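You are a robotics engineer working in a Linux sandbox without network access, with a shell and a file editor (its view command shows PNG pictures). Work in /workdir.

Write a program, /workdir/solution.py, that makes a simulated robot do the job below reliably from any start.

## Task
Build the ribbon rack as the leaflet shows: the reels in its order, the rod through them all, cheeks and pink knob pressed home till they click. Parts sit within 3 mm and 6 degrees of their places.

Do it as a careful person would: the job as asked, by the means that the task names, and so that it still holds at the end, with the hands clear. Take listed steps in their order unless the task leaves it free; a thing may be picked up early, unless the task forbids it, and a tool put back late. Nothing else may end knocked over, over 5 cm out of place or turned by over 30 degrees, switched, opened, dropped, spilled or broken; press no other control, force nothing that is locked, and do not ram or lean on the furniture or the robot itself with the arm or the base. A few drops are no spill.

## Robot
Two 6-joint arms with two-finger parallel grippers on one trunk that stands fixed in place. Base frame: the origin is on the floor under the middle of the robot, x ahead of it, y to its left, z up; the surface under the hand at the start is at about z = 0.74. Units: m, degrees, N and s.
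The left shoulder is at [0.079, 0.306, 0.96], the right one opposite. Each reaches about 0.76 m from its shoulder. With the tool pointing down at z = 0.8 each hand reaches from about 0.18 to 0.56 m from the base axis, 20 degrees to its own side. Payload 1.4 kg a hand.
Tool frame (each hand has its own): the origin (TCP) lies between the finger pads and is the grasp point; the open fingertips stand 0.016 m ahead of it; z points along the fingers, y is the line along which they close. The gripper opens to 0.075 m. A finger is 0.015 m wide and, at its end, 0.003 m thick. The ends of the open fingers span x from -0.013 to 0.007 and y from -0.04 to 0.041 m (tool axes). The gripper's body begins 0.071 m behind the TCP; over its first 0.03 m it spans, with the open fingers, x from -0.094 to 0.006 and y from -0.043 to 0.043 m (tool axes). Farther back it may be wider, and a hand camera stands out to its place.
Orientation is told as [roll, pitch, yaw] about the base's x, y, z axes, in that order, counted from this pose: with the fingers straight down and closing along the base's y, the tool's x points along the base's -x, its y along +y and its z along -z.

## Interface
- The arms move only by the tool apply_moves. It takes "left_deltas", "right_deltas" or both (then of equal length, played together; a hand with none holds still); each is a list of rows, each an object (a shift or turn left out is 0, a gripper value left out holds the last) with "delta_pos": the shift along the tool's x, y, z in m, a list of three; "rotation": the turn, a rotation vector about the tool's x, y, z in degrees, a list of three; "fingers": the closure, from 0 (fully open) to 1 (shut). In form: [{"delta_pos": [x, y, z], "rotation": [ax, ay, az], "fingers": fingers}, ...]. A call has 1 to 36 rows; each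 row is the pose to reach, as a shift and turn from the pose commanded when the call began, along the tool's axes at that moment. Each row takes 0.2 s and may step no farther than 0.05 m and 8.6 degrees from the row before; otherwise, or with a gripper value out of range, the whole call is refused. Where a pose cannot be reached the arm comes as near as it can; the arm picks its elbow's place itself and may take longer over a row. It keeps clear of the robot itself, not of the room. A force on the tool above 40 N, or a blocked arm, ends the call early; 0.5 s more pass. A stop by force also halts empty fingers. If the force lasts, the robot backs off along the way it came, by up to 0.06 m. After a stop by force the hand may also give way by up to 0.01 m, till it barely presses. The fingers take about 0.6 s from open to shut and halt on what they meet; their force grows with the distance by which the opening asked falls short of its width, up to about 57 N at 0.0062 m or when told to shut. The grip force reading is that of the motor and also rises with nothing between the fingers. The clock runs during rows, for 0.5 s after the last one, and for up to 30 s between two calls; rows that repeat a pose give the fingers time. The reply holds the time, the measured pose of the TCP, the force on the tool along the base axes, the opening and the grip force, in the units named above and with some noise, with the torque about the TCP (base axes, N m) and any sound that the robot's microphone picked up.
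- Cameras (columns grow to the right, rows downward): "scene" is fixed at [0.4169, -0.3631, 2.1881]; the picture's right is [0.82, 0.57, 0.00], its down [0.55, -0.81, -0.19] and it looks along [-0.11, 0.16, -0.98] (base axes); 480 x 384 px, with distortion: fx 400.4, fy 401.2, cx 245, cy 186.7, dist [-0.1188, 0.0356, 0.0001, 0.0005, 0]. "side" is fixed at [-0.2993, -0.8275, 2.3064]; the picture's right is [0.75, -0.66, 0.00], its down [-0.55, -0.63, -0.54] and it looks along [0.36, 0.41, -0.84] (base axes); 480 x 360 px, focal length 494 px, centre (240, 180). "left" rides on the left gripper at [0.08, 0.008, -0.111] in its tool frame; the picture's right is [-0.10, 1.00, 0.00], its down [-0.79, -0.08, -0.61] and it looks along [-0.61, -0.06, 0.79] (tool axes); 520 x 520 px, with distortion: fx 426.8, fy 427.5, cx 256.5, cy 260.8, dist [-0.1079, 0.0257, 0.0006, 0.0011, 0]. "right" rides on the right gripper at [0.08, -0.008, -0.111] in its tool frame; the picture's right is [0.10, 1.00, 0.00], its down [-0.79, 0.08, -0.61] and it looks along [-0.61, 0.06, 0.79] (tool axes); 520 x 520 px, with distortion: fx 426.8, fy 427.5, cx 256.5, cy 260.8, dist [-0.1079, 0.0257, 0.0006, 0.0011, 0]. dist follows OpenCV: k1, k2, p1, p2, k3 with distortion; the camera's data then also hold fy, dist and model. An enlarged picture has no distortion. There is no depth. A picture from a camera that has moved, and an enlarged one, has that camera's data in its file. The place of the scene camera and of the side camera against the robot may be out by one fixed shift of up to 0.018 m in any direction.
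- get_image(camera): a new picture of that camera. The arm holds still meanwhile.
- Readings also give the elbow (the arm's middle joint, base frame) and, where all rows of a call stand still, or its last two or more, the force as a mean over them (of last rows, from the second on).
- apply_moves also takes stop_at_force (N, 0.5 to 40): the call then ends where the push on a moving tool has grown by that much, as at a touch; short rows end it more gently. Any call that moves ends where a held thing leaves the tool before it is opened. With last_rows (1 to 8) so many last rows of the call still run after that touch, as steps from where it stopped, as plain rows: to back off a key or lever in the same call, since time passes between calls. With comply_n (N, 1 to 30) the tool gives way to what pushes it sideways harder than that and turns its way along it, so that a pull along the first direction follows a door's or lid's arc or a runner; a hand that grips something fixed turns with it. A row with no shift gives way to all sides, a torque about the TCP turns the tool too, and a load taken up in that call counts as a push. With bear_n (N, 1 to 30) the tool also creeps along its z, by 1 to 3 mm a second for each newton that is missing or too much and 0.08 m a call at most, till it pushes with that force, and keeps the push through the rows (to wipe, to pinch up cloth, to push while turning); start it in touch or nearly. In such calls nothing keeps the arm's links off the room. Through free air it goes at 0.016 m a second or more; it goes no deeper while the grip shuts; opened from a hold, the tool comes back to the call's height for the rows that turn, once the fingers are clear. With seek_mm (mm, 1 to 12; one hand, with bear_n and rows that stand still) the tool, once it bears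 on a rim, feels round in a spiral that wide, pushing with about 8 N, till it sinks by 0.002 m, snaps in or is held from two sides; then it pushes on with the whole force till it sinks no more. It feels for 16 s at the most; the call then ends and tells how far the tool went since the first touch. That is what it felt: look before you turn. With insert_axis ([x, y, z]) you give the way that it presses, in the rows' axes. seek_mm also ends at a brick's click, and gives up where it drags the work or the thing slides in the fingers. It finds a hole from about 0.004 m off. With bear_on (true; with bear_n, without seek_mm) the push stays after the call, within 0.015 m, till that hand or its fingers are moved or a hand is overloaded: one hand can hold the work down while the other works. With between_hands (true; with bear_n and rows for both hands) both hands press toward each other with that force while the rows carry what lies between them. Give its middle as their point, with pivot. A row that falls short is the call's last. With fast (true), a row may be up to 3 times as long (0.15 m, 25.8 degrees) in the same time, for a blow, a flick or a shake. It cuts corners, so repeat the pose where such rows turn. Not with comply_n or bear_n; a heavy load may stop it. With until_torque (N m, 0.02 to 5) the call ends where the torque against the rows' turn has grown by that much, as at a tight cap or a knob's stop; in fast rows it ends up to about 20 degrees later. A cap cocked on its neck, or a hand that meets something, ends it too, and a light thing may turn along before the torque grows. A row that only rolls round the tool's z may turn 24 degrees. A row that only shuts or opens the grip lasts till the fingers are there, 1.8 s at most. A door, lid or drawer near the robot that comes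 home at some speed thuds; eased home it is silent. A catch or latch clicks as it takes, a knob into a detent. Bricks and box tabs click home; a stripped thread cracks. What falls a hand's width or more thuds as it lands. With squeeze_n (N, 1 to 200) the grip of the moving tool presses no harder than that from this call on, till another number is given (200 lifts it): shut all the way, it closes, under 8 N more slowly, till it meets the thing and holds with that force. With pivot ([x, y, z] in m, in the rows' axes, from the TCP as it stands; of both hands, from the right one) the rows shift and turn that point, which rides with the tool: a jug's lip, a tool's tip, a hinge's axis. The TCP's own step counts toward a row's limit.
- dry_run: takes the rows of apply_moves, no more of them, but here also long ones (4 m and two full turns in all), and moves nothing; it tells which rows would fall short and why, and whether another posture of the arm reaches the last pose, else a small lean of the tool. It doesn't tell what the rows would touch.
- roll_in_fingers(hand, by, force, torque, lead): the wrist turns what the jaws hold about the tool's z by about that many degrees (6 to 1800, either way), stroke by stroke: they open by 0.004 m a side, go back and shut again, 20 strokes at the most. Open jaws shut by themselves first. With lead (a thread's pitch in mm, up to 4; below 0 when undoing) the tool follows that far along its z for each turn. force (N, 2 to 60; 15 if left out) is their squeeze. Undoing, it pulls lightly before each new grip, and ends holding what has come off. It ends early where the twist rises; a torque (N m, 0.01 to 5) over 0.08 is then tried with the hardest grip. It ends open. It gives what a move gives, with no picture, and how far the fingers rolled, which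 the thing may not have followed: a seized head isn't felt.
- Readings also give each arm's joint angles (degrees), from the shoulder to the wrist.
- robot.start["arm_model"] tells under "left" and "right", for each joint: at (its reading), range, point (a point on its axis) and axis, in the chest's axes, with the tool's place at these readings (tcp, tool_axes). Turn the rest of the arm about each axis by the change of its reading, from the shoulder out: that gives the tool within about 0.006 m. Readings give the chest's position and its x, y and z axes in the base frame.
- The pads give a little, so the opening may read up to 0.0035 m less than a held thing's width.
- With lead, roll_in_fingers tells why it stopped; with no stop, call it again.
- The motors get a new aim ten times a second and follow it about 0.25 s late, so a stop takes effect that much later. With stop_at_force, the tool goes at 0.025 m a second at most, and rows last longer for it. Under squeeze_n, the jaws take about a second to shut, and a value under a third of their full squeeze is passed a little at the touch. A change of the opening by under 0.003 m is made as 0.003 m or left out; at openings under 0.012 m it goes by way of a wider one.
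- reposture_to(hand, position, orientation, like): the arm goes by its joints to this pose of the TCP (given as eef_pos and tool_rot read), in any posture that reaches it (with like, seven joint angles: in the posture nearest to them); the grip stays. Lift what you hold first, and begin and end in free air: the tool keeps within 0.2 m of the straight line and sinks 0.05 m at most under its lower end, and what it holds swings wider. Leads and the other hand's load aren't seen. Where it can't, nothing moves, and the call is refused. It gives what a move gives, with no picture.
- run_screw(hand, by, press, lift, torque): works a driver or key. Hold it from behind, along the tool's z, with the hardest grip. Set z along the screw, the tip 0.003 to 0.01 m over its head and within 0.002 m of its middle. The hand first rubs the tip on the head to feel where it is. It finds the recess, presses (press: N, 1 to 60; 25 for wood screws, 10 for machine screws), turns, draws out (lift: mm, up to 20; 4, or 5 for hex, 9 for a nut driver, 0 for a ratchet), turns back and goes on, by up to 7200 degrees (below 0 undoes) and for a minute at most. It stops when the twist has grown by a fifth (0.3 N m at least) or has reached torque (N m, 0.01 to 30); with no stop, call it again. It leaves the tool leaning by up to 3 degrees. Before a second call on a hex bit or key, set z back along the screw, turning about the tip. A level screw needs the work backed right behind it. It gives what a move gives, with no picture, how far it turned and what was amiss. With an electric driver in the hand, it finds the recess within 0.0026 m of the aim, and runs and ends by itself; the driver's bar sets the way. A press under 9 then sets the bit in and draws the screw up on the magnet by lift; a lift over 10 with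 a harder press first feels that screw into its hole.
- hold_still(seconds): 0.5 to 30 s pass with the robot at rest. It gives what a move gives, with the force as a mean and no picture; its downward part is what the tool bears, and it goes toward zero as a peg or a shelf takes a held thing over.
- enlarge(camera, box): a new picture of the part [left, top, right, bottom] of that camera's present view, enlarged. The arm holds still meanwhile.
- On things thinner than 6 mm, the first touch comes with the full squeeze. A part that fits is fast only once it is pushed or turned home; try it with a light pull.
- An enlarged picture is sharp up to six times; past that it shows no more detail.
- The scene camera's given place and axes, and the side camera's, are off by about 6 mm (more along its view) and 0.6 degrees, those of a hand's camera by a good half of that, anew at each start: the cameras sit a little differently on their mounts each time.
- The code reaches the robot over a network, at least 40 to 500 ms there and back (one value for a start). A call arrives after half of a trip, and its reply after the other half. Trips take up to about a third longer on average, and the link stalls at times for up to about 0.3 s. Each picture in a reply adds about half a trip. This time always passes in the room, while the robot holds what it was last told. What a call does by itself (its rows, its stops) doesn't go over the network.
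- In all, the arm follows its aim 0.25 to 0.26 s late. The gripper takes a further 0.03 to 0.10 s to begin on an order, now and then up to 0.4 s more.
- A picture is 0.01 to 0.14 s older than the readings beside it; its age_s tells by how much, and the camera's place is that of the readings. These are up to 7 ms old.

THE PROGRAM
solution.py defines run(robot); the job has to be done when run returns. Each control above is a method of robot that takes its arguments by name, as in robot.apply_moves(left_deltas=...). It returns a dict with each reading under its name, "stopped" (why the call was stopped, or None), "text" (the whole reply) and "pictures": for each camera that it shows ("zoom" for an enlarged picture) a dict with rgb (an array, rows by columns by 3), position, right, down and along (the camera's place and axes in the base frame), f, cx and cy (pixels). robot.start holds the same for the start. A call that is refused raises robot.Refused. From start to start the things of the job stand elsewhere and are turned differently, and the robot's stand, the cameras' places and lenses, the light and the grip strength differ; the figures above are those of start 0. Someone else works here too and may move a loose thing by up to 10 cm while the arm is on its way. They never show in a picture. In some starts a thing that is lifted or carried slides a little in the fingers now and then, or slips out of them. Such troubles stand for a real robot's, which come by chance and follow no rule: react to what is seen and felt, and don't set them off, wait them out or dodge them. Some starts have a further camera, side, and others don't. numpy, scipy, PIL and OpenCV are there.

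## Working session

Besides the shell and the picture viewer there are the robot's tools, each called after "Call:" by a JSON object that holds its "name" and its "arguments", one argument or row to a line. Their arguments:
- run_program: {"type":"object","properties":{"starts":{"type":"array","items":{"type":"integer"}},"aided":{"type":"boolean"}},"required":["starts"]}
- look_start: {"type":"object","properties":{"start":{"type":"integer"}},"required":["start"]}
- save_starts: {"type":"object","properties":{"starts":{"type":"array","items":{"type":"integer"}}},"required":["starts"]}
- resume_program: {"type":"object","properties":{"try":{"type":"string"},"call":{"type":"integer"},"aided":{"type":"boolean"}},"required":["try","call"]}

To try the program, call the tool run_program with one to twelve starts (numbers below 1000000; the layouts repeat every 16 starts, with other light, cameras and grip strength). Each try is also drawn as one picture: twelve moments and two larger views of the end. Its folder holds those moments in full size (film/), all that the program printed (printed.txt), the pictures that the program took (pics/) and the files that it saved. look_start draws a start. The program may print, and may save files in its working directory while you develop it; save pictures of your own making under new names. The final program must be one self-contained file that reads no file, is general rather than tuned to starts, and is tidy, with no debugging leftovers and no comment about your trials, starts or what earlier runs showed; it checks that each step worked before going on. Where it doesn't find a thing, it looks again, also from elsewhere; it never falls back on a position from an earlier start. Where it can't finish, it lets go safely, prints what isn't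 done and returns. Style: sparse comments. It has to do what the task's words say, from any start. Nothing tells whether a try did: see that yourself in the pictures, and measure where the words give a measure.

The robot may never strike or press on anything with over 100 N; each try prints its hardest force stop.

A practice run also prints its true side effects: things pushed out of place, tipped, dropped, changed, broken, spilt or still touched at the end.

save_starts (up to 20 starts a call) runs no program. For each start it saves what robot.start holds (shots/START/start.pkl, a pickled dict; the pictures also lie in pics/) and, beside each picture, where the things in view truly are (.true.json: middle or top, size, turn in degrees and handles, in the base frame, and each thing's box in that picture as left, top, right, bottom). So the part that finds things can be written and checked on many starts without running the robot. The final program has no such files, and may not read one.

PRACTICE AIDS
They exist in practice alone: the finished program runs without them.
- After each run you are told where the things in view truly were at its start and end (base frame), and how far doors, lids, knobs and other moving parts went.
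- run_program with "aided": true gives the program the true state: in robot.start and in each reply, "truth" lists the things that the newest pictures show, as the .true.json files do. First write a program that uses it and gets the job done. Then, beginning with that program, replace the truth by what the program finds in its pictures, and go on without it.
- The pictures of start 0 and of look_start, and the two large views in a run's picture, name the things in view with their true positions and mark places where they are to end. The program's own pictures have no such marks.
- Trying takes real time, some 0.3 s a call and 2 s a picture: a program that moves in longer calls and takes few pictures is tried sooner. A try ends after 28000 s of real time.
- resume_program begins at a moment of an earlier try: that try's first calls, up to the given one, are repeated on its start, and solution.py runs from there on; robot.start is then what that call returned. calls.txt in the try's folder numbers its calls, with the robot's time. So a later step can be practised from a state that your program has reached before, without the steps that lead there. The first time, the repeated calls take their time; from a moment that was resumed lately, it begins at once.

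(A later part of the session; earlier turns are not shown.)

Call:
{"name": "run_program", "arguments": {
  "starts": [30,31,32,33,34,37,38,42,44,45]
}}

```text
start 30: the program ran to its end; ended at 690 s after 295 calls; force stops 0; side effects: none; picture: runs/030_start30/film.png
truly, at the start (base frame, m): ribbon rack base middle [0.47, 0.022, 0.759], turned -84.0 degrees; red ribbon reel middle [0.484, -0.377, 0.775], turned 5.0 degrees; yellow ribbon reel middle [0.361, -0.352, 0.775], turned 5.0 degrees; green ribbon reel middle [0.471, -0.227, 0.775], turned 6.0 degrees; blue ribbon reel middle [0.354, -0.273, 0.775], turned 5.0 degrees; purple ribbon reel middle [0.478, -0.302, 0.775], turned 5.0 degrees; rack rod middle [0.352, 0.316, 0.774], turned 8.0 degrees; rack cheek middle [0.495, 0.384, 0.782], turned -82.0 degrees; rack cheek middle [0.509, 0.285, 0.782], turned -82.0 degrees; end knob middle [0.439, 0.265, 0.764], turned 8.0 degrees; ribbon rack reel parts board middle [0.418, -0.307, 0.754], turned -85.0 degrees; ribbon rack frame parts board middle [0.443, 0.326, 0.756], turned -82.0 degrees
truly, at the end (base frame, m): ribbon rack base middle [0.378, 0.019, 0.759], turned -83.0 degrees; red ribbon reel middle [0.371, 0.087, 0.787], turned 6.0 degrees; yellow ribbon reel middle [0.375, 0.052, 0.787], turned 6.0 degrees; green ribbon reel middle [0.379, 0.019, 0.787], turned 6.0 degrees; blue ribbon reel middle [0.383, -0.015, 0.787], turned 6.0 degrees; purple ribbon reel middle [0.387, -0.049, 0.787], turned 5.0 degrees; rack rod middle [0.378, 0.022, 0.79], turned 7.0 degrees; rack cheek middle [0.368, 0.107, 0.78], turned -84.0 degrees; rack cheek middle [0.389, -0.07, 0.78], turned -83.0 degrees; end knob middle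 [0.391, -0.087, 0.79], turned 7.0 degrees; ribbon rack reel parts board middle [0.418, -0.307, 0.754], turned -85.0 degrees; ribbon rack frame parts board middle [0.443, 0.326, 0.756], turned -82.0 degrees; doll quilt middle [0.641, -0.532, 0.759], its own corners [[0.617, -0.575, 0.741], [0.552, -0.521, 0.741], [0.772, -0.533, 0.741], [0.724, -0.647, 0.741]], 26% lying open
The rack is built.

start 31: the program ran to its end; ended at 737 s after 332 calls; force stops 0; side effects: none; picture: runs/030_start31/film.png
truly, at the start (base frame, m): ribbon rack base middle [0.49, -0.062, 0.759], turned -108.0 degrees; red ribbon reel middle [0.521, -0.425, 0.775], turned -2.0 degrees; yellow ribbon reel middle [0.402, -0.384, 0.775], turned -2.0 degrees; green ribbon reel middle [0.527, -0.275, 0.775], turned -2.0 degrees; blue ribbon reel middle [0.406, -0.305, 0.775], turned -2.0 degrees; purple ribbon reel middle [0.524, -0.35, 0.775], turned -2.0 degrees; rack rod middle [0.391, 0.297, 0.774], turned -11.0 degrees; rack cheek middle [0.548, 0.313, 0.782], turned -101.0 degrees; rack cheek middle [0.529, 0.215, 0.782], turned -101.0 degrees; end knob middle [0.456, 0.219, 0.764], turned -11.0 degrees; ribbon rack reel parts board middle [0.464, -0.347, 0.754], turned -92.0 degrees; ribbon rack frame parts board middle [0.48, 0.276, 0.756], turned -101.0 degrees
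truly, at the end (base frame, m): ribbon rack base middle [0.395, -0.041, 0.759], turned -91.0 degrees; red ribbon reel middle [0.396, 0.028, 0.787], turned 179.0 degrees; yellow ribbon reel middle [0.395, -0.006, 0.787], turned 179.0 degrees; green ribbon reel middle [0.395, -0.04, 0.787], turned 179.0 degrees; blue ribbon reel middle [0.395, -0.075, 0.787], turned -1.0 degrees; purple ribbon reel middle [0.394, -0.108, 0.787], turned 179.0 degrees; rack rod middle [0.395, -0.038, 0.79], turned 179.0 degrees; rack cheek middle [0.396, 0.048, 0.78], turned -91.0 degrees; rack cheek middle [0.394, -0.13, 0.78], turned -90.0 degrees; end knob middle [0.394, -0.147, 0.79], turned -1.0 degrees; ribbon rack reel parts board middle [0.464, -0.347, 0.754], turned -92.0 degrees; ribbon rack frame parts board middle [0.48, 0.276, 0.756], turned -101.0 degrees
The rack is built.

start 32: the program ran to its end; ended at 825 s after 334 calls; force stops 0; side effects: none; picture: runs/030_start32/film.png
truly, at the start (base frame, m): ribbon rack base middle [0.454, -0.146, 0.759], turned -90.0 degrees; red ribbon reel middle [0.467, -0.541, 0.775], turned -3.0 degrees; yellow ribbon reel middle [0.349, -0.5, 0.775], turned -3.0 degrees; green ribbon reel middle [0.474, -0.391, 0.775], turned -2.0 degrees; blue ribbon reel middle [0.353, -0.42, 0.775], turned -2.0 degrees; purple ribbon reel middle [0.471, -0.466, 0.775], turned -3.0 degrees; rack rod middle [0.328, 0.223, 0.774], turned -12.0 degrees; rack cheek middle [0.485, 0.237, 0.782], turned -102.0 degrees; rack cheek middle [0.464, 0.139, 0.782], turned -102.0 degrees; end knob middle [0.392, 0.144, 0.764], turned -12.0 degrees; ribbon rack reel parts board middle [0.411, -0.463, 0.754], turned -93.0 degrees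; ribbon rack frame parts board middle [0.416, 0.201, 0.756], turned -102.0 degrees
truly, at the end (base frame, m): ribbon rack base middle [0.404, -0.105, 0.759], turned -79.0 degrees; red ribbon reel middle [0.391, -0.038, 0.787], turned 11.0 degrees; yellow ribbon reel middle [0.398, -0.072, 0.787], turned 11.0 degrees; green ribbon reel middle [0.404, -0.105, 0.787], turned 11.0 degrees; blue ribbon reel middle [0.41, -0.138, 0.787], turned 11.0 degrees; purple ribbon reel middle [0.417, -0.172, 0.787], turned 11.0 degrees; rack rod middle [0.404, -0.102, 0.79], turned 11.0 degrees; rack cheek middle [0.388, -0.017, 0.78], turned -80.0 degrees; rack cheek middle [0.42, -0.192, 0.78], turned -79.0 degrees; end knob middle [0.424, -0.209, 0.79], turned 11.0 degrees; ribbon rack reel parts board middle [0.412, -0.463, 0.754], turned -93.0 degrees; ribbon rack frame parts board middle [0.416, 0.201, 0.756], turned -102.0 degrees
Setback: the right cheek cannot be set in its place in this grip
The rack is built.

start 33: the program ran to its end; ended at 747 s after 354 calls; force stops 0; side effects: none; picture: runs/030_start33/film.png
truly, at the start (base frame, m): ribbon rack base middle [0.439, 0.073, 0.759], turned -110.0 degrees; red ribbon reel middle [0.49, -0.326, 0.775], turned -1.0 degrees; yellow ribbon reel middle [0.371, -0.289, 0.775], turned -1.0 degrees; green ribbon reel middle [0.493, -0.176, 0.775], turned 0.0 degrees; blue ribbon reel middle [0.372, -0.209, 0.775], turned -1.0 degrees; purple ribbon reel middle [0.491, -0.251, 0.775], turned -1.0 degrees; rack rod middle [0.319, 0.402, 0.774], turned -10.0 degrees; rack cheek middle [0.476, 0.42, 0.782], turned -100.0 degrees; rack cheek middle [0.458, 0.322, 0.782], turned -100.0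 degrees; end knob middle [0.385, 0.325, 0.764], turned -10.0 degrees; ribbon rack frame parts board middle [0.408, 0.382, 0.756], turned -100.0 degrees; ribbon rack reel parts board middle [0.431, -0.25, 0.754], turned -91.0 degrees; doll quilt middle [0.641, -0.482, 0.759], its own corners [[0.617, -0.524, 0.741], [0.552, -0.471, 0.741], [0.773, -0.482, 0.741], [0.725, -0.597, 0.741]], 26% lying open; leaflet middle [0.767, 0.111, 0.873], turned -83.0 degrees
truly, at the end (base frame, m): ribbon rack base middle [0.378, -0.019, 0.759], turned -81.0 degrees; red ribbon reel middle [0.368, 0.048, 0.787], turned 9.0 degrees; yellow ribbon reel middle [0.373, 0.015, 0.787], turned 8.0 degrees; green ribbon reel middle [0.378, -0.018, 0.787], turned 9.0 degrees; blue ribbon reel middle [0.384, -0.052, 0.787], turned 9.0 degrees; purple ribbon reel middle [0.39, -0.087, 0.787], turned 9.0 degrees; rack rod middle [0.378, -0.016, 0.79], turned 9.0 degrees; rack cheek middle [0.364, 0.069, 0.78], turned -82.0 degrees; rack cheek middle [0.393, -0.107, 0.78], turned -81.0 degrees; end knob middle [0.396, -0.124, 0.79], turned 9.0 degrees; ribbon rack frame parts board middle [0.408, 0.382, 0.756], turned -100.0 degrees; ribbon rack reel parts board middle [0.435, -0.271, 0.754], turned -87.0 degrees; doll quilt middle [0.641, -0.482, 0.759], its own corners [[0.617, -0.524, 0.741], [0.552, -0.471, 0.741], [0.773, -0.482, 0.741], [0.725, -0.597, 0.741]], 26% lying open
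The rack is built.

start 34: the program ran to its end; ended at 840 s after 318 calls; force stops 0; side effects: none; picture: runs/030_start34/film.png
truly, at the start (base frame, m): ribbon rack base middle [0.564, 0.041, 0.759], turned -94.0 degrees; red ribbon reel middle [0.569, -0.336, 0.775], turned 1.0 degrees; yellow ribbon reel middle [0.449, -0.302, 0.775], turned 1.0 degrees; green ribbon reel middle [0.568, -0.186, 0.775], turned 2.0 degrees; blue ribbon reel middle [0.448, -0.222, 0.775], turned 1.0 degrees; purple ribbon reel middle [0.568, -0.261, 0.775], turned 1.0 degrees; rack rod middle [0.422, 0.355, 0.774], turned 6.0 degrees; rack cheek middle [0.568, 0.417, 0.782], turned -84.0 degrees; rack cheek middle [0.578, 0.317, 0.782], turned -84.0 degrees; end knob middle [0.507, 0.3, 0.764], turned 6.0 degrees; ribbon rack reel parts board middle [0.508, -0.262, 0.754], turned -89.0 degrees; ribbon rack frame parts board middle [0.513, 0.361, 0.756], turned -84.0 degrees
truly, at the end (base frame, m): ribbon rack base middle [0.441, 0.024, 0.759], turned -82.0 degrees; red ribbon reel middle [0.432, 0.091, 0.787], turned 8.0 degrees; yellow ribbon reel middle [0.436, 0.058, 0.787], turned 8.0 degrees; green ribbon reel middle [0.441, 0.024, 0.787], turned 8.0 degrees; blue ribbon reel middle [0.445, -0.009, 0.787], turned 8.0 degrees; purple ribbon reel middle [0.45, -0.043, 0.787], turned -172.0 degrees; rack rod middle [0.44, 0.027, 0.79], turned 8.0 degrees; rack cheek middle [0.429, 0.113, 0.78], turned -83.0 degrees; rack cheek middle [0.453, -0.064, 0.78], turned -82.0 degrees; end knob middle [0.455, -0.081, 0.79], turned 8.0 degrees; ribbon rack frame parts board middle [0.513, 0.361, 0.756], turned -84.0 degrees; ribbon rack reel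 parts board middle [0.509, -0.262, 0.754], turned -89.0 degrees
The rack is built.

start 37: the program ran to its end; ended at 338 s after 132 calls; force stops 0; side effects: none; picture: runs/030_start37/film.png
truly, at the start (base frame, m): ribbon rack base middle [0.47, -0.057, 0.759], turned -91.0 degrees; red ribbon reel middle [0.451, -0.435, 0.775], turned -8.0 degrees; yellow ribbon reel middle [0.337, -0.383, 0.775], turned -8.0 degrees; green ribbon reel middle [0.472, -0.286, 0.775], turned -7.0 degrees; blue ribbon reel middle [0.348, -0.304, 0.775], turned -8.0 degrees; purple ribbon reel middle [0.462, -0.36, 0.775], turned -8.0 degrees; rack rod middle [0.342, 0.27, 0.774], turned 11.0 degrees; rack cheek middle [0.482, 0.344, 0.782], turned -79.0 degrees; rack cheek middle [0.501, 0.246, 0.782], turned -79.0 degrees; end knob middle [0.432, 0.223, 0.764], turned 11.0 degrees; ribbon rack reel parts board middle [0.402, -0.352, 0.754], turned -98.0 degrees; ribbon rack frame parts board middle [0.432, 0.284, 0.756], turned -79.0 degrees
truly, at the end (base frame, m): ribbon rack base middle [0.393, -0.362, 0.792], turned -98.0 degrees; red ribbon reel middle [0.452, -0.434, 0.775], turned -8.0 degrees; yellow ribbon reel middle [0.338, -0.382, 0.775], turned 174.0 degrees; green ribbon reel middle [0.473, -0.286, 0.775], turned -8.0 degrees; blue ribbon reel middle [0.349, -0.303, 0.775], turned -123.0 degrees; purple ribbon reel middle [0.462, -0.36, 0.775], turned 167.0 degrees; rack rod middle [0.342, 0.27, 0.774], turned 11.0 degrees; rack cheek middle [0.482, 0.344, 0.782], turned -79.0 degrees; rack cheek middle [0.391, -0.452, 0.809], turned -97.0 degrees; end knob middle [0.432, 0.223, 0.764], turned 11.0 degrees; ribbon rack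 reel parts board middle [0.403, -0.352, 0.754], turned -98.0 degrees; doll quilt middle [0.641, -0.582, 0.759], its own corners [[0.617, -0.625, 0.741], [0.552, -0.571, 0.741], [0.772, -0.583, 0.741], [0.724, -0.697, 0.741]], 26% lying open; ribbon rack frame parts board middle [0.432, 0.284, 0.756], turned -79.0 degrees
Setback: the right cheek is not where it was
Setback: the base is not where it was
Setback: the base is nowhere to be seen
Setback: the base is nowhere to be seen
Setback: the base is nowhere to be seen
Not fitted: right cheek, left cheek, red reel, yellow reel, green reel, blue reel, purple reel, rod, knob

start 38: the program ran to its end; ended at 721 s after 307 calls; force stops 0; side effects: none; picture: runs/030_start38/film.png
truly, at the start (base frame, m): ribbon rack base middle [0.473, 0.003, 0.759], turned -79.0 degrees; red ribbon reel middle [0.468, -0.371, 0.775], turned -4.0 degrees; yellow ribbon reel middle [0.351, -0.328, 0.775], turned -4.0 degrees; green ribbon reel middle [0.479, -0.222, 0.775], turned -3.0 degrees; blue ribbon reel middle [0.357, -0.248, 0.775], turned -4.0 degrees; purple ribbon reel middle [0.473, -0.296, 0.775], turned -4.0 degrees; rack rod middle [0.317, 0.354, 0.774], turned -4.0 degrees; rack cheek middle [0.47, 0.391, 0.782], turned -94.0 degrees; rack cheek middle [0.464, 0.291, 0.782], turned -94.0 degrees; end knob middle [0.391, 0.286, 0.764], turned -4.0 degrees; ribbon rack frame parts board middle [0.407, 0.345, 0.756], turned -94.0 degrees; ribbon rack reel parts board middle [0.414, -0.292, 0.754], turned -94.0 degrees
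truly, at the end (base frame, m): ribbon rack base middle [0.357, 0.003, 0.759], turned -84.0 degrees; red ribbon reel middle [0.349, 0.071, 0.787], turned -179.0 degrees; yellow ribbon reel middle [0.353, 0.037, 0.787], turned -172.0 degrees; green ribbon reel middle [0.357, 0.002, 0.787], turned -165.0 degrees; blue ribbon reel middle [0.361, -0.032, 0.787], turned -173.0 degrees; purple ribbon reel middle [0.364, -0.066, 0.787], turned -174.0 degrees; rack rod middle [0.356, 0.005, 0.79], turned -174.0 degrees; rack cheek middle [0.347, 0.091, 0.78], turned -84.0 degrees; rack cheek middle [0.367, -0.086, 0.78], turned -83.0 degrees; end knob middle [0.368, -0.103, 0.79], turned 6.0 degrees; ribbon rack frame parts board middle [0.407, 0.345, 0.756], turned -94.0 degrees; ribbon rack reel parts board middle [0.414, -0.292, 0.754], turned -94.0 degrees; doll quilt middle [0.641, -0.532, 0.759], its own corners [[0.617, -0.575, 0.741], [0.552, -0.521, 0.741], [0.772, -0.533, 0.741], [0.724, -0.647, 0.741]], 26% lying open
The rack is built.

start 42: the program ran to its end; ended at 739 s after 329 calls; force stops 0; side effects: none; picture: runs/030_start42/film.png
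truly, at the start (base frame, m): ribbon rack base middle [0.514, -0.039, 0.759], turned -104.0 degrees; red ribbon reel middle [0.528, -0.416, 0.775], turned 1.0 degrees; yellow ribbon reel middle [0.407, -0.384, 0.775], turned 1.0 degrees; green ribbon reel middle [0.525, -0.266, 0.775], turned 2.0 degrees; blue ribbon reel middle [0.406, -0.304, 0.775], turned 2.0 degrees; purple ribbon reel middle [0.526, -0.341, 0.775], turned 1.0 degrees; rack rod middle [0.394, 0.301, 0.774], turned -4.0 degrees; rack cheek middle [0.547, 0.337, 0.782], turned -94.0 degrees; rack cheek middle [0.541, 0.238, 0.782], turned -94.0 degrees; end knob middle [0.469, 0.232, 0.764], turned -4.0 degrees; ribbon rack reel parts board middle [0.467, -0.342, 0.754], turned -89.0 degrees; ribbon rack frame parts board middle [0.484, 0.291, 0.756], turned -94.0 degrees
truly, at the end (base frame, m): ribbon rack base middle [0.372, -0.063, 0.759], turned -94.0 degrees; red ribbon reel middle [0.377, 0.005, 0.787], turned -4.0 degrees; yellow ribbon reel middle [0.375, -0.029, 0.787], turned -5.0 degrees; green ribbon reel middle [0.372, -0.063, 0.787], turned -4.0 degrees; blue ribbon reel middle [0.369, -0.097, 0.787], turned -4.0 degrees; purple ribbon reel middle [0.367, -0.131, 0.787], turned -4.0 degrees; rack rod middle [0.372, -0.06, 0.79], turned -4.0 degrees; rack cheek middle [0.379, 0.026, 0.78], turned -95.0 degrees; rack cheek middle [0.365, -0.151, 0.78], turned -94.0 degrees; end knob middle [0.364, -0.169, 0.79], turned -4.0 degrees; ribbon rack reel parts board middle [0.468, -0.342, 0.754], turned -89.0 degrees; ribbon rack frame parts board middle [0.484, 0.291, 0.756], turned -94.0 degrees
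The rack is built.

start 44: the program ran to its end; ended at 787 s after 313 calls; force stops 0; side effects: none; picture: runs/030_start44/film.png
truly, at the start (base frame, m): ribbon rack base middle [0.42, 0.017, 0.759], turned -96.0 degrees; red ribbon reel middle [0.444, -0.368, 0.775], turned 3.0 degrees; yellow ribbon reel middle [0.322, -0.339, 0.775], turned 3.0 degrees; green ribbon reel middle [0.436, -0.218, 0.775], turned 4.0 degrees; blue ribbon reel middle [0.318, -0.259, 0.775], turned 3.0 degrees; purple ribbon reel middle [0.44, -0.293, 0.775], turned 3.0 degrees; rack rod middle [0.263, 0.322, 0.774], turned -5.0 degrees; rack cheek middle [0.417, 0.357, 0.782], turned -94.0 degrees; rack cheek middle [0.409, 0.257, 0.782], turned -94.0 degrees; end knob middle [0.336, 0.253, 0.764], turned -4.0 degrees; ribbon rack frame parts board middle [0.353, 0.312, 0.756], turned -94.0 degrees; ribbon rack reel parts board middle [0.38, -0.296, 0.754], turned -87.0 degrees; leaflet middle [0.703, -0.017, 0.873], turned -79.0 degrees
truly, at the end (base frame, m): ribbon rack base middle [0.355, 0.017, 0.759], turned -80.0 degrees; red ribbon reel middle [0.343, 0.083, 0.787], turned 10.0 degrees; yellow ribbon reel middle [0.349, 0.051, 0.787], turned -169.0 degrees; green ribbon reel middle [0.355, 0.017, 0.787], turned -170.0 degrees; blue ribbon reel middle [0.361, -0.016, 0.787], turned -168.0 degrees; purple ribbon reel middle [0.367, -0.05, 0.787], turned -170.0 degrees; rack rod middle [0.354, 0.019, 0.79], turned 11.0 degrees; rack cheek middle [0.339, 0.104, 0.78], turned -79.0 degrees; rack cheek middle [0.371, -0.071, 0.78], turned -79.0 degrees; end knob middle [0.374, -0.088, 0.79], turned 11.0 degrees; ribbon rack frame parts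 board middle [0.353, 0.312, 0.756], turned -94.0 degrees; ribbon rack reel parts board middle [0.38, -0.296, 0.754], turned -87.0 degrees; doll quilt middle [0.591, -0.532, 0.759], its own corners [[0.567, -0.574, 0.741], [0.502, -0.521, 0.741], [0.723, -0.532, 0.741], [0.675, -0.647, 0.741]], 26% lying open
The rack is built.

start 45: the program ran to its end; ended at 686 s after 310 calls; force stops 0; side effects: none; picture: runs/030_start45/film.png
truly, at the start (base frame, m): ribbon rack base middle [0.418, 0.056, 0.759], turned -87.0 degrees; red ribbon reel middle [0.429, -0.339, 0.775], turned -2.0 degrees; yellow ribbon reel middle [0.31, -0.3, 0.775], turned -2.0 degrees; green ribbon reel middle [0.435, -0.189, 0.775], turned -1.0 degrees; blue ribbon reel middle [0.313, -0.22, 0.775], turned -2.0 degrees; purple ribbon reel middle [0.432, -0.264, 0.775], turned -2.0 degrees; rack rod middle [0.283, 0.368, 0.774], turned 13.0 degrees; rack cheek middle [0.42, 0.447, 0.782], turned -77.0 degrees; rack cheek middle [0.442, 0.349, 0.782], turned -77.0 degrees; end knob middle [0.374, 0.323, 0.764], turned 13.0 degrees; ribbon rack reel parts board middle [0.372, -0.262, 0.754], turned -92.0 degrees; ribbon rack frame parts board middle [0.373, 0.385, 0.756], turned -77.0 degrees
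truly, at the end (base frame, m): ribbon rack base middle [0.374, -0.005, 0.759], turned -83.0 degrees; red ribbon reel middle [0.366, 0.063, 0.787], turned 7.0 degrees; yellow ribbon reel middle [0.37, 0.028, 0.787], turned 7.0 degrees; green ribbon reel middle [0.374, -0.005, 0.787], turned 7.0 degrees; blue ribbon reel middle [0.379, -0.039, 0.787], turned 7.0 degrees; purple ribbon reel middle [0.383, -0.073, 0.787], turned 7.0 degrees; rack rod middle [0.374, -0.002, 0.79], turned 7.0 degrees; rack cheek middle [0.363, 0.083, 0.78], turned -84.0 degrees; rack cheek middle [0.385, -0.093, 0.78], turned -82.0 degrees; end knob middle [0.387, -0.111, 0.79], turned 7.0 degrees; ribbon rack frame parts board middle [0.373, 0.385, 0.756], turned -77.0 degrees; ribbon rack reel parts board middle [0.372, -0.263, 0.754], turned -92.0 degrees; doll quilt middle [0.591, -0.482, 0.759], its own corners [[0.567, -0.525, 0.741], [0.502, -0.471, 0.741], [0.722, -0.483, 0.741], [0.674, -0.597, 0.741]], 26% lying open
The rack is built.
```

```bash
cd /workdir/dev; mkdir -p old/v030; cp geo.py shapes.py see.py kin.py world.py find.py arm.py room.py cell.py job.py dbg.py old/v030; grep -v -e '  lag' ../runs/030_start37/out.txt | sed 's/ \+/ /g;s/\[ /[/g;s/-0\. /0. /g' | cut -c1-170 | sed -n '14,130p'
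```

```text
[11] ~right: base=0.93 moved [15. -4.3 1.5 2.6 0.2 -2.3] 0.5s
[13] ~right: base=0.90 moved [-0.2 0.2 -0.2 0. 0. 0. ] 0.3s
[14] reach [-0.6 -0.6 -0.6 0.1 -0.1 0.2]
[15] grasped base 2.7 [-1.4 0.1 -2.3 -0.1 -0.1 0.3]
[20] ~right: base=0.91 moved [1. -3.3 0.3 0.1 0. -0.4] 0.3s
[20] drawn [9.1 -3.3 0. 0. 0. -1. ]
[20] route right cheek 3.1 3.1 left yaw 12 lean 25 slope 0 9.8 True
[23] ~left: frame board=0.73 right cheek=0.82 left cheek=0.90 moved [20.9 -11.6 3. -2.1 -4.7 1. ] 0.5s
[25] ~left: frame board=0.72 right cheek=0.84 left cheek=0.87 moved [-0.5 -0.9 0.3 0. 0. -0.1] 0.3s
[26] reach [1.8 -5.2 0. 0.4 0.3 0.4]
[28] ~left: frame board=0.68 right cheek=0.72 left cheek=0.87 moved [0.4 0.8 1.2 0.1 -0.1 0. ] 0.3s
[29] reach [1.6 -1.9 -0.5 -0.2 0. 0.4]
[30] grasped right cheek 9.5 [-0.6 -0.5 -1.3 -0.2 -0.3 0.2]
[33] ~left: base=0.92 moved [-2. -6. -3.5 -0.3 0.4 -0.1] 0.3s
[33] ~left: right cheek=0.76 moved [-0.6 0.1 -1.3 0.1 0.1 0.1] 0.1s
[33] ~left: right cheek=0.76 moved [-2.5 0. -3.2 0.4 -1.3 -0.2] 0.1s
[33] ~left: right cheek=0.73 moved [-4.1 0.1 -2.6 0.3 -1.9 -0.5] 0.1s
[33] ~left: right cheek=0.75 moved [-2.5 0. -3.3 0.3 -2.4 -0.2] 0.1s
[36] ~right: base=0.83 moved [-5.9 3.7 -11.2 0. 1.3 0.4] 0.2s
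[37] ~left: base=0.74 moved [0.5 0.6 0.2 0. -0.2 0. ] 0.2s
[37] ~left: right cheek=0.80 moved [-0.6 0. -0.9 0. -0.3 -0.2] 0.0s
[37] ~left: right cheek=0.79 moved [-2.7 0.1 -0.9 -0.1 -4.2 -0.3] 0.1s
[37] ~left: right cheek=0.81 moved [-2.6 0. -1. -0.1 -5.2 -0.3] 0.1s
[37] ~left: right cheek=0.78 moved [-4. 0.1 -0.2 -0.1 -5.7 -0.5] 0.1s
[39] ~left: base=0.72 moved [-0.2 0.3 0. 0. -0.2 0. ] 0.2s
[39] ~left: right cheek=0.64 moved [0. 0. -0.3 0. 0. 0.1] 0.0s
[39] ~left: right cheek=0.66 moved [-2.1 0.1 -1. 0. 3.9 -0.1] 0.1s
[39] ~left: right cheek=0.68 moved [-3.2 0.2 -0.1 -0.1 1.9 -0.3] 0.1s
[39] ~left: right cheek=0.66 moved [-4.2 0.2 0.1 0. -0.4 -0.5] 0.1s
[40] ~right: base=0.75 moved [0.9 1. -0.9 0.1 0. 0.1] 0.2s
[40] ~right: right cheek=0.72 moved [0. -0.3 -2.4 0.4 -2.1 0.2] 0.1s
[40] ~right: right cheek=0.71 moved [0. -0.2 -2.7 0.5 -2.3 0.2] 0.1s
[40] ~right: right cheek=0.70 moved [0.1 -0.2 -2.7 0.5 -2.3 0.2] 0.2s
[40] ~right: right cheek=0.70 moved [0.1 -0.2 -2.7 0.5 -2.3 0.2] 0.2s
[40] hover [1.5 0.2 -0.5 0.2 -2. 0.5]
[41] corner [-9.7 -1.5 -3.4]
[42] corner [8.7 5.7 -4.7]
[43] corner [4.6 -0.7 -13.4]
[45] ~left: base=0.85 moved [-1.8 -0.3 -0.4 0.1 -0.2 -1.5] 0.3s
[45] ~left: right cheek=0.54 moved [-0.3 0. 0. 0. 0.2 0. ] 0.0s
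[45] ~left: right cheek=0.50 moved [-0.8 0.1 0.1 0. -1.9 -0.1] 0.1s
[45] ~left: right cheek=0.33 moved [5.4 -0.2 -4.4 -0.2 0. 0.3] 0.1s
[45] ~left: right cheek=0.44 moved [5.5 -0.4 -4.2 -0.2 0. 0.3] 0.1s
[45] fed [0.9 0.4 1.7 -0.2 1.4 1.3]
[46] press 8 33.7 [-1.5 -0.4 -1.6]
[47] press 11 49.4 [-1. -1.1 -0.4]
[48] ! ['heard: snap']
[48] press 14 62.3 [-2.2 -1.3 -2.2]
[53] ~left: base=0.87 right cheek=0.41 moved [-0.1 -0.5 1. -0.1 0. 0. ] 0.2s
[53] ~left: base=0.87 right cheek=0.47 moved [-0.1 -0.5 1. -0.1 0. 0. ] 0.2s
[53] SETBACK the right cheek is not where it was
[55] candidate base 83 [371. -1.] 12
[55] ~scene: base=0.88 moved [-1.1 -0.8 0. 0. 0. -2. ] 0.0s
[56] ~scene: base=0.76 moved [0. -0.3 0. 0. 0.1 0. ] 0.1s
[57] candidate frame board 89 [416. 290.] 12
[57] ~scene: frame board=0.97 rod=0.95 moved [1.1 1.8 -0.2 0. 0. 0.2] 0.1s
[58] ~scene: frame board=0.90 left cheek=0.91 rod=0.95 knob=0.98 moved [-0.2 -0.8 0.1 0. 0. 0.1] 0.1s
[59] candidate reel board 84 [401. -349.] -6
[59] ~scene: reel board=0.96 red reel=0.85 moved [1.4 3.4 -0.1 0. 0. -0.7] 0.1s
[60] ~scene: reel board=0.88 red reel=0.96 yellow reel=0.98 green reel=0.89 blue reel=0.98 purple reel=0.90 moved [-0.4 0.7 0.1 0. 0. 0. ] 0.3s
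[61] ~left: left=0.73 moved [0. 0. 0. -0.1 0. 0. ] 0.1s
[62] ~right: right=0.65 moved [0.1 0. -0.1 0. 0. 0. ] 0.1s
[64] ~right: base=0.83 moved [0.6 2.6 4.5 1. -0.1 0.1] 0.2s
[64] close 42 [300.8 6.4 764.8] [-9.7 -2.3 0. ]
[64] ~right: base=0.83 right cheek=0.87 moved [0. 0. 0. 0. 0. 0.] 0.1s
[64] ~right: right cheek=0.03 moved [1.3 -0.2 0.6 -0.1 0. 0. ] 0.1s
[66] seek right cheek [360. -120.] 31 [449. -77.5 763.1] [9.9 1.5 0.4]
[68] ~right: base=0.86 moved [1.4 1.4 -0.4 0.2 -0.2 0. ] 0.3s
[68] close 43 [557.9 436.9 776.7] [-6.5 -4.2 6.3]
[68] ~right: base=0.87 right cheek=0.89 moved [0. 0. 0. 0. 0. 0.] 0.1s
[68] ~right: right cheek=0.00 moved [-0.3 0. -0.6 -0.1 0. 0. ] 0.0s
[70] seek right cheek [360. 120.] 34 [367.2 -93.3 784.3] [-2. 9.8 0.1]
[72] ~right: base=0.84 moved [-3.4 -1.4 0.4 -0.1 0.3 0.2] 0.2s
[72] close 32 [407.9 -85.6 785.3] [1.7 -9.8 0.1]
[72] ~right: base=0.84 right cheek=0.86 moved [0. 0. 0. 0. 0. 0.] 0.1s
[72] found base [386.1 -89.9 792.1] [-1.9 9.8 -0.1]
[72] station 148 0.1 14.8 -> 0.1 14.8 14.1 [370.3 -2.8] 10 [370.3 -2.8] 10
[72] route right cheek 0.0 0.0 right yaw 11 lean 15 slope -0 9.8 True
[74] ~right: base=0.92 right cheek=0.94 moved [4.6 0.9 0. 0. -0.5 -0.3] 0.3s
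[76] ~right: base=0.93 right cheek=0.66 moved [0.7 0.3 -0.1 -0.1 -0.1 -0.1] 0.2s
[77] reach [0.2 -0.9 0.9 0.3 0. -0.1]
[78] grasped right cheek 9.5 [-0.7 0.1 -0.5 0. -0.1 0. ]
[81] ~right: base=0.20 moved [0. 0. 0. 0. 0. -0.] 0.2s
[81] ~right: base=0.40 moved [-0.1 -0.1 0. 0. 0. 0. ] 0.4s
[81] SETBACK the base is not where it was
[85] candidate base 52 [167. -43.] 0
[85] ~scene: base=0.24 moved [0. 0. 0. 0. 0. -0.] 0.1s
[86] ~scene: base=0.20 moved [-0.1 -0.4 0. 0. 0. 0. ] 0.2s
[87] candidate base 41 [104. -64.] 0
[89] candidate base 52 [614. -316.] 18
[89] ~left: base=0.04 moved [-0.3 0.5 0. 0. 0. 0. ] 0.1s
[90] ~left: base=0.08 moved [0. 0.1 0. 0. 0. 0. ] 0.1s
[92] candidate base 52 [782. 140.] 54
[92] ~left: base=0.06 moved [-0.4 0.4 0. 0. 0. 0. ] 0.1s
[93] ~left: base=0.05 moved [-0.2 0.3 0. 0. 0. 0. ] 0.1s
[95] candidate base 44 [455. -346.] 0
[95] SETBACK the base is nowhere to be seen
[99] candidate base 67 [275. -520.] -30
[99] ~scene: base=0.50 moved [-1.2 -1.7 0. 0. 0. -1.7] 0.0s
[100] ~scene: base=0.32 moved [0. 0. 0. 0. 0. -0.] 0.1s
[101] candidate base 40 [326. -400.] 24
[103] candidate base 53 [611. -319.] 18
[103] ~left: base=0.05 moved [-0.3 0.7 0. 0. 0. 0. ] 0.1s
[104] ~left: base=0.03 moved [-0.7 0.7 0. 0. 0. 0. ] 0.1s
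[106] candidate base 52 [785. 140.] 54
[106] ~left: base=0.07 moved [-0.3 0. 0. 0. 0. 0. ] 0.1s
[107] ~left: base=0.07 moved [-0.2 0.3 0. 0. 0. 0. ] 0.2s
[109] candidate base 44 [458. -346.] 0
[109] SETBACK the base is nowhere to be seen
[113] candidate base 46 [896. 14.] 6
[114] candidate base 45 [875. 134.] 6
[116] candidate base 39 [635. 173.] 54
[118] candidate base 52 [797. 119.] 54
[118] ~left: base=0.18 moved [-1.6 -0.3 0. 0. 0. 0. ] 0.1s
[119] ~left: base=0.11 moved [-0.7 0.1 0. 0. 0. 0. ] 0.2s
[121] candidate base 44 [455. -346.] 0
[121] SETBACK the base is nowhere to be seen
```

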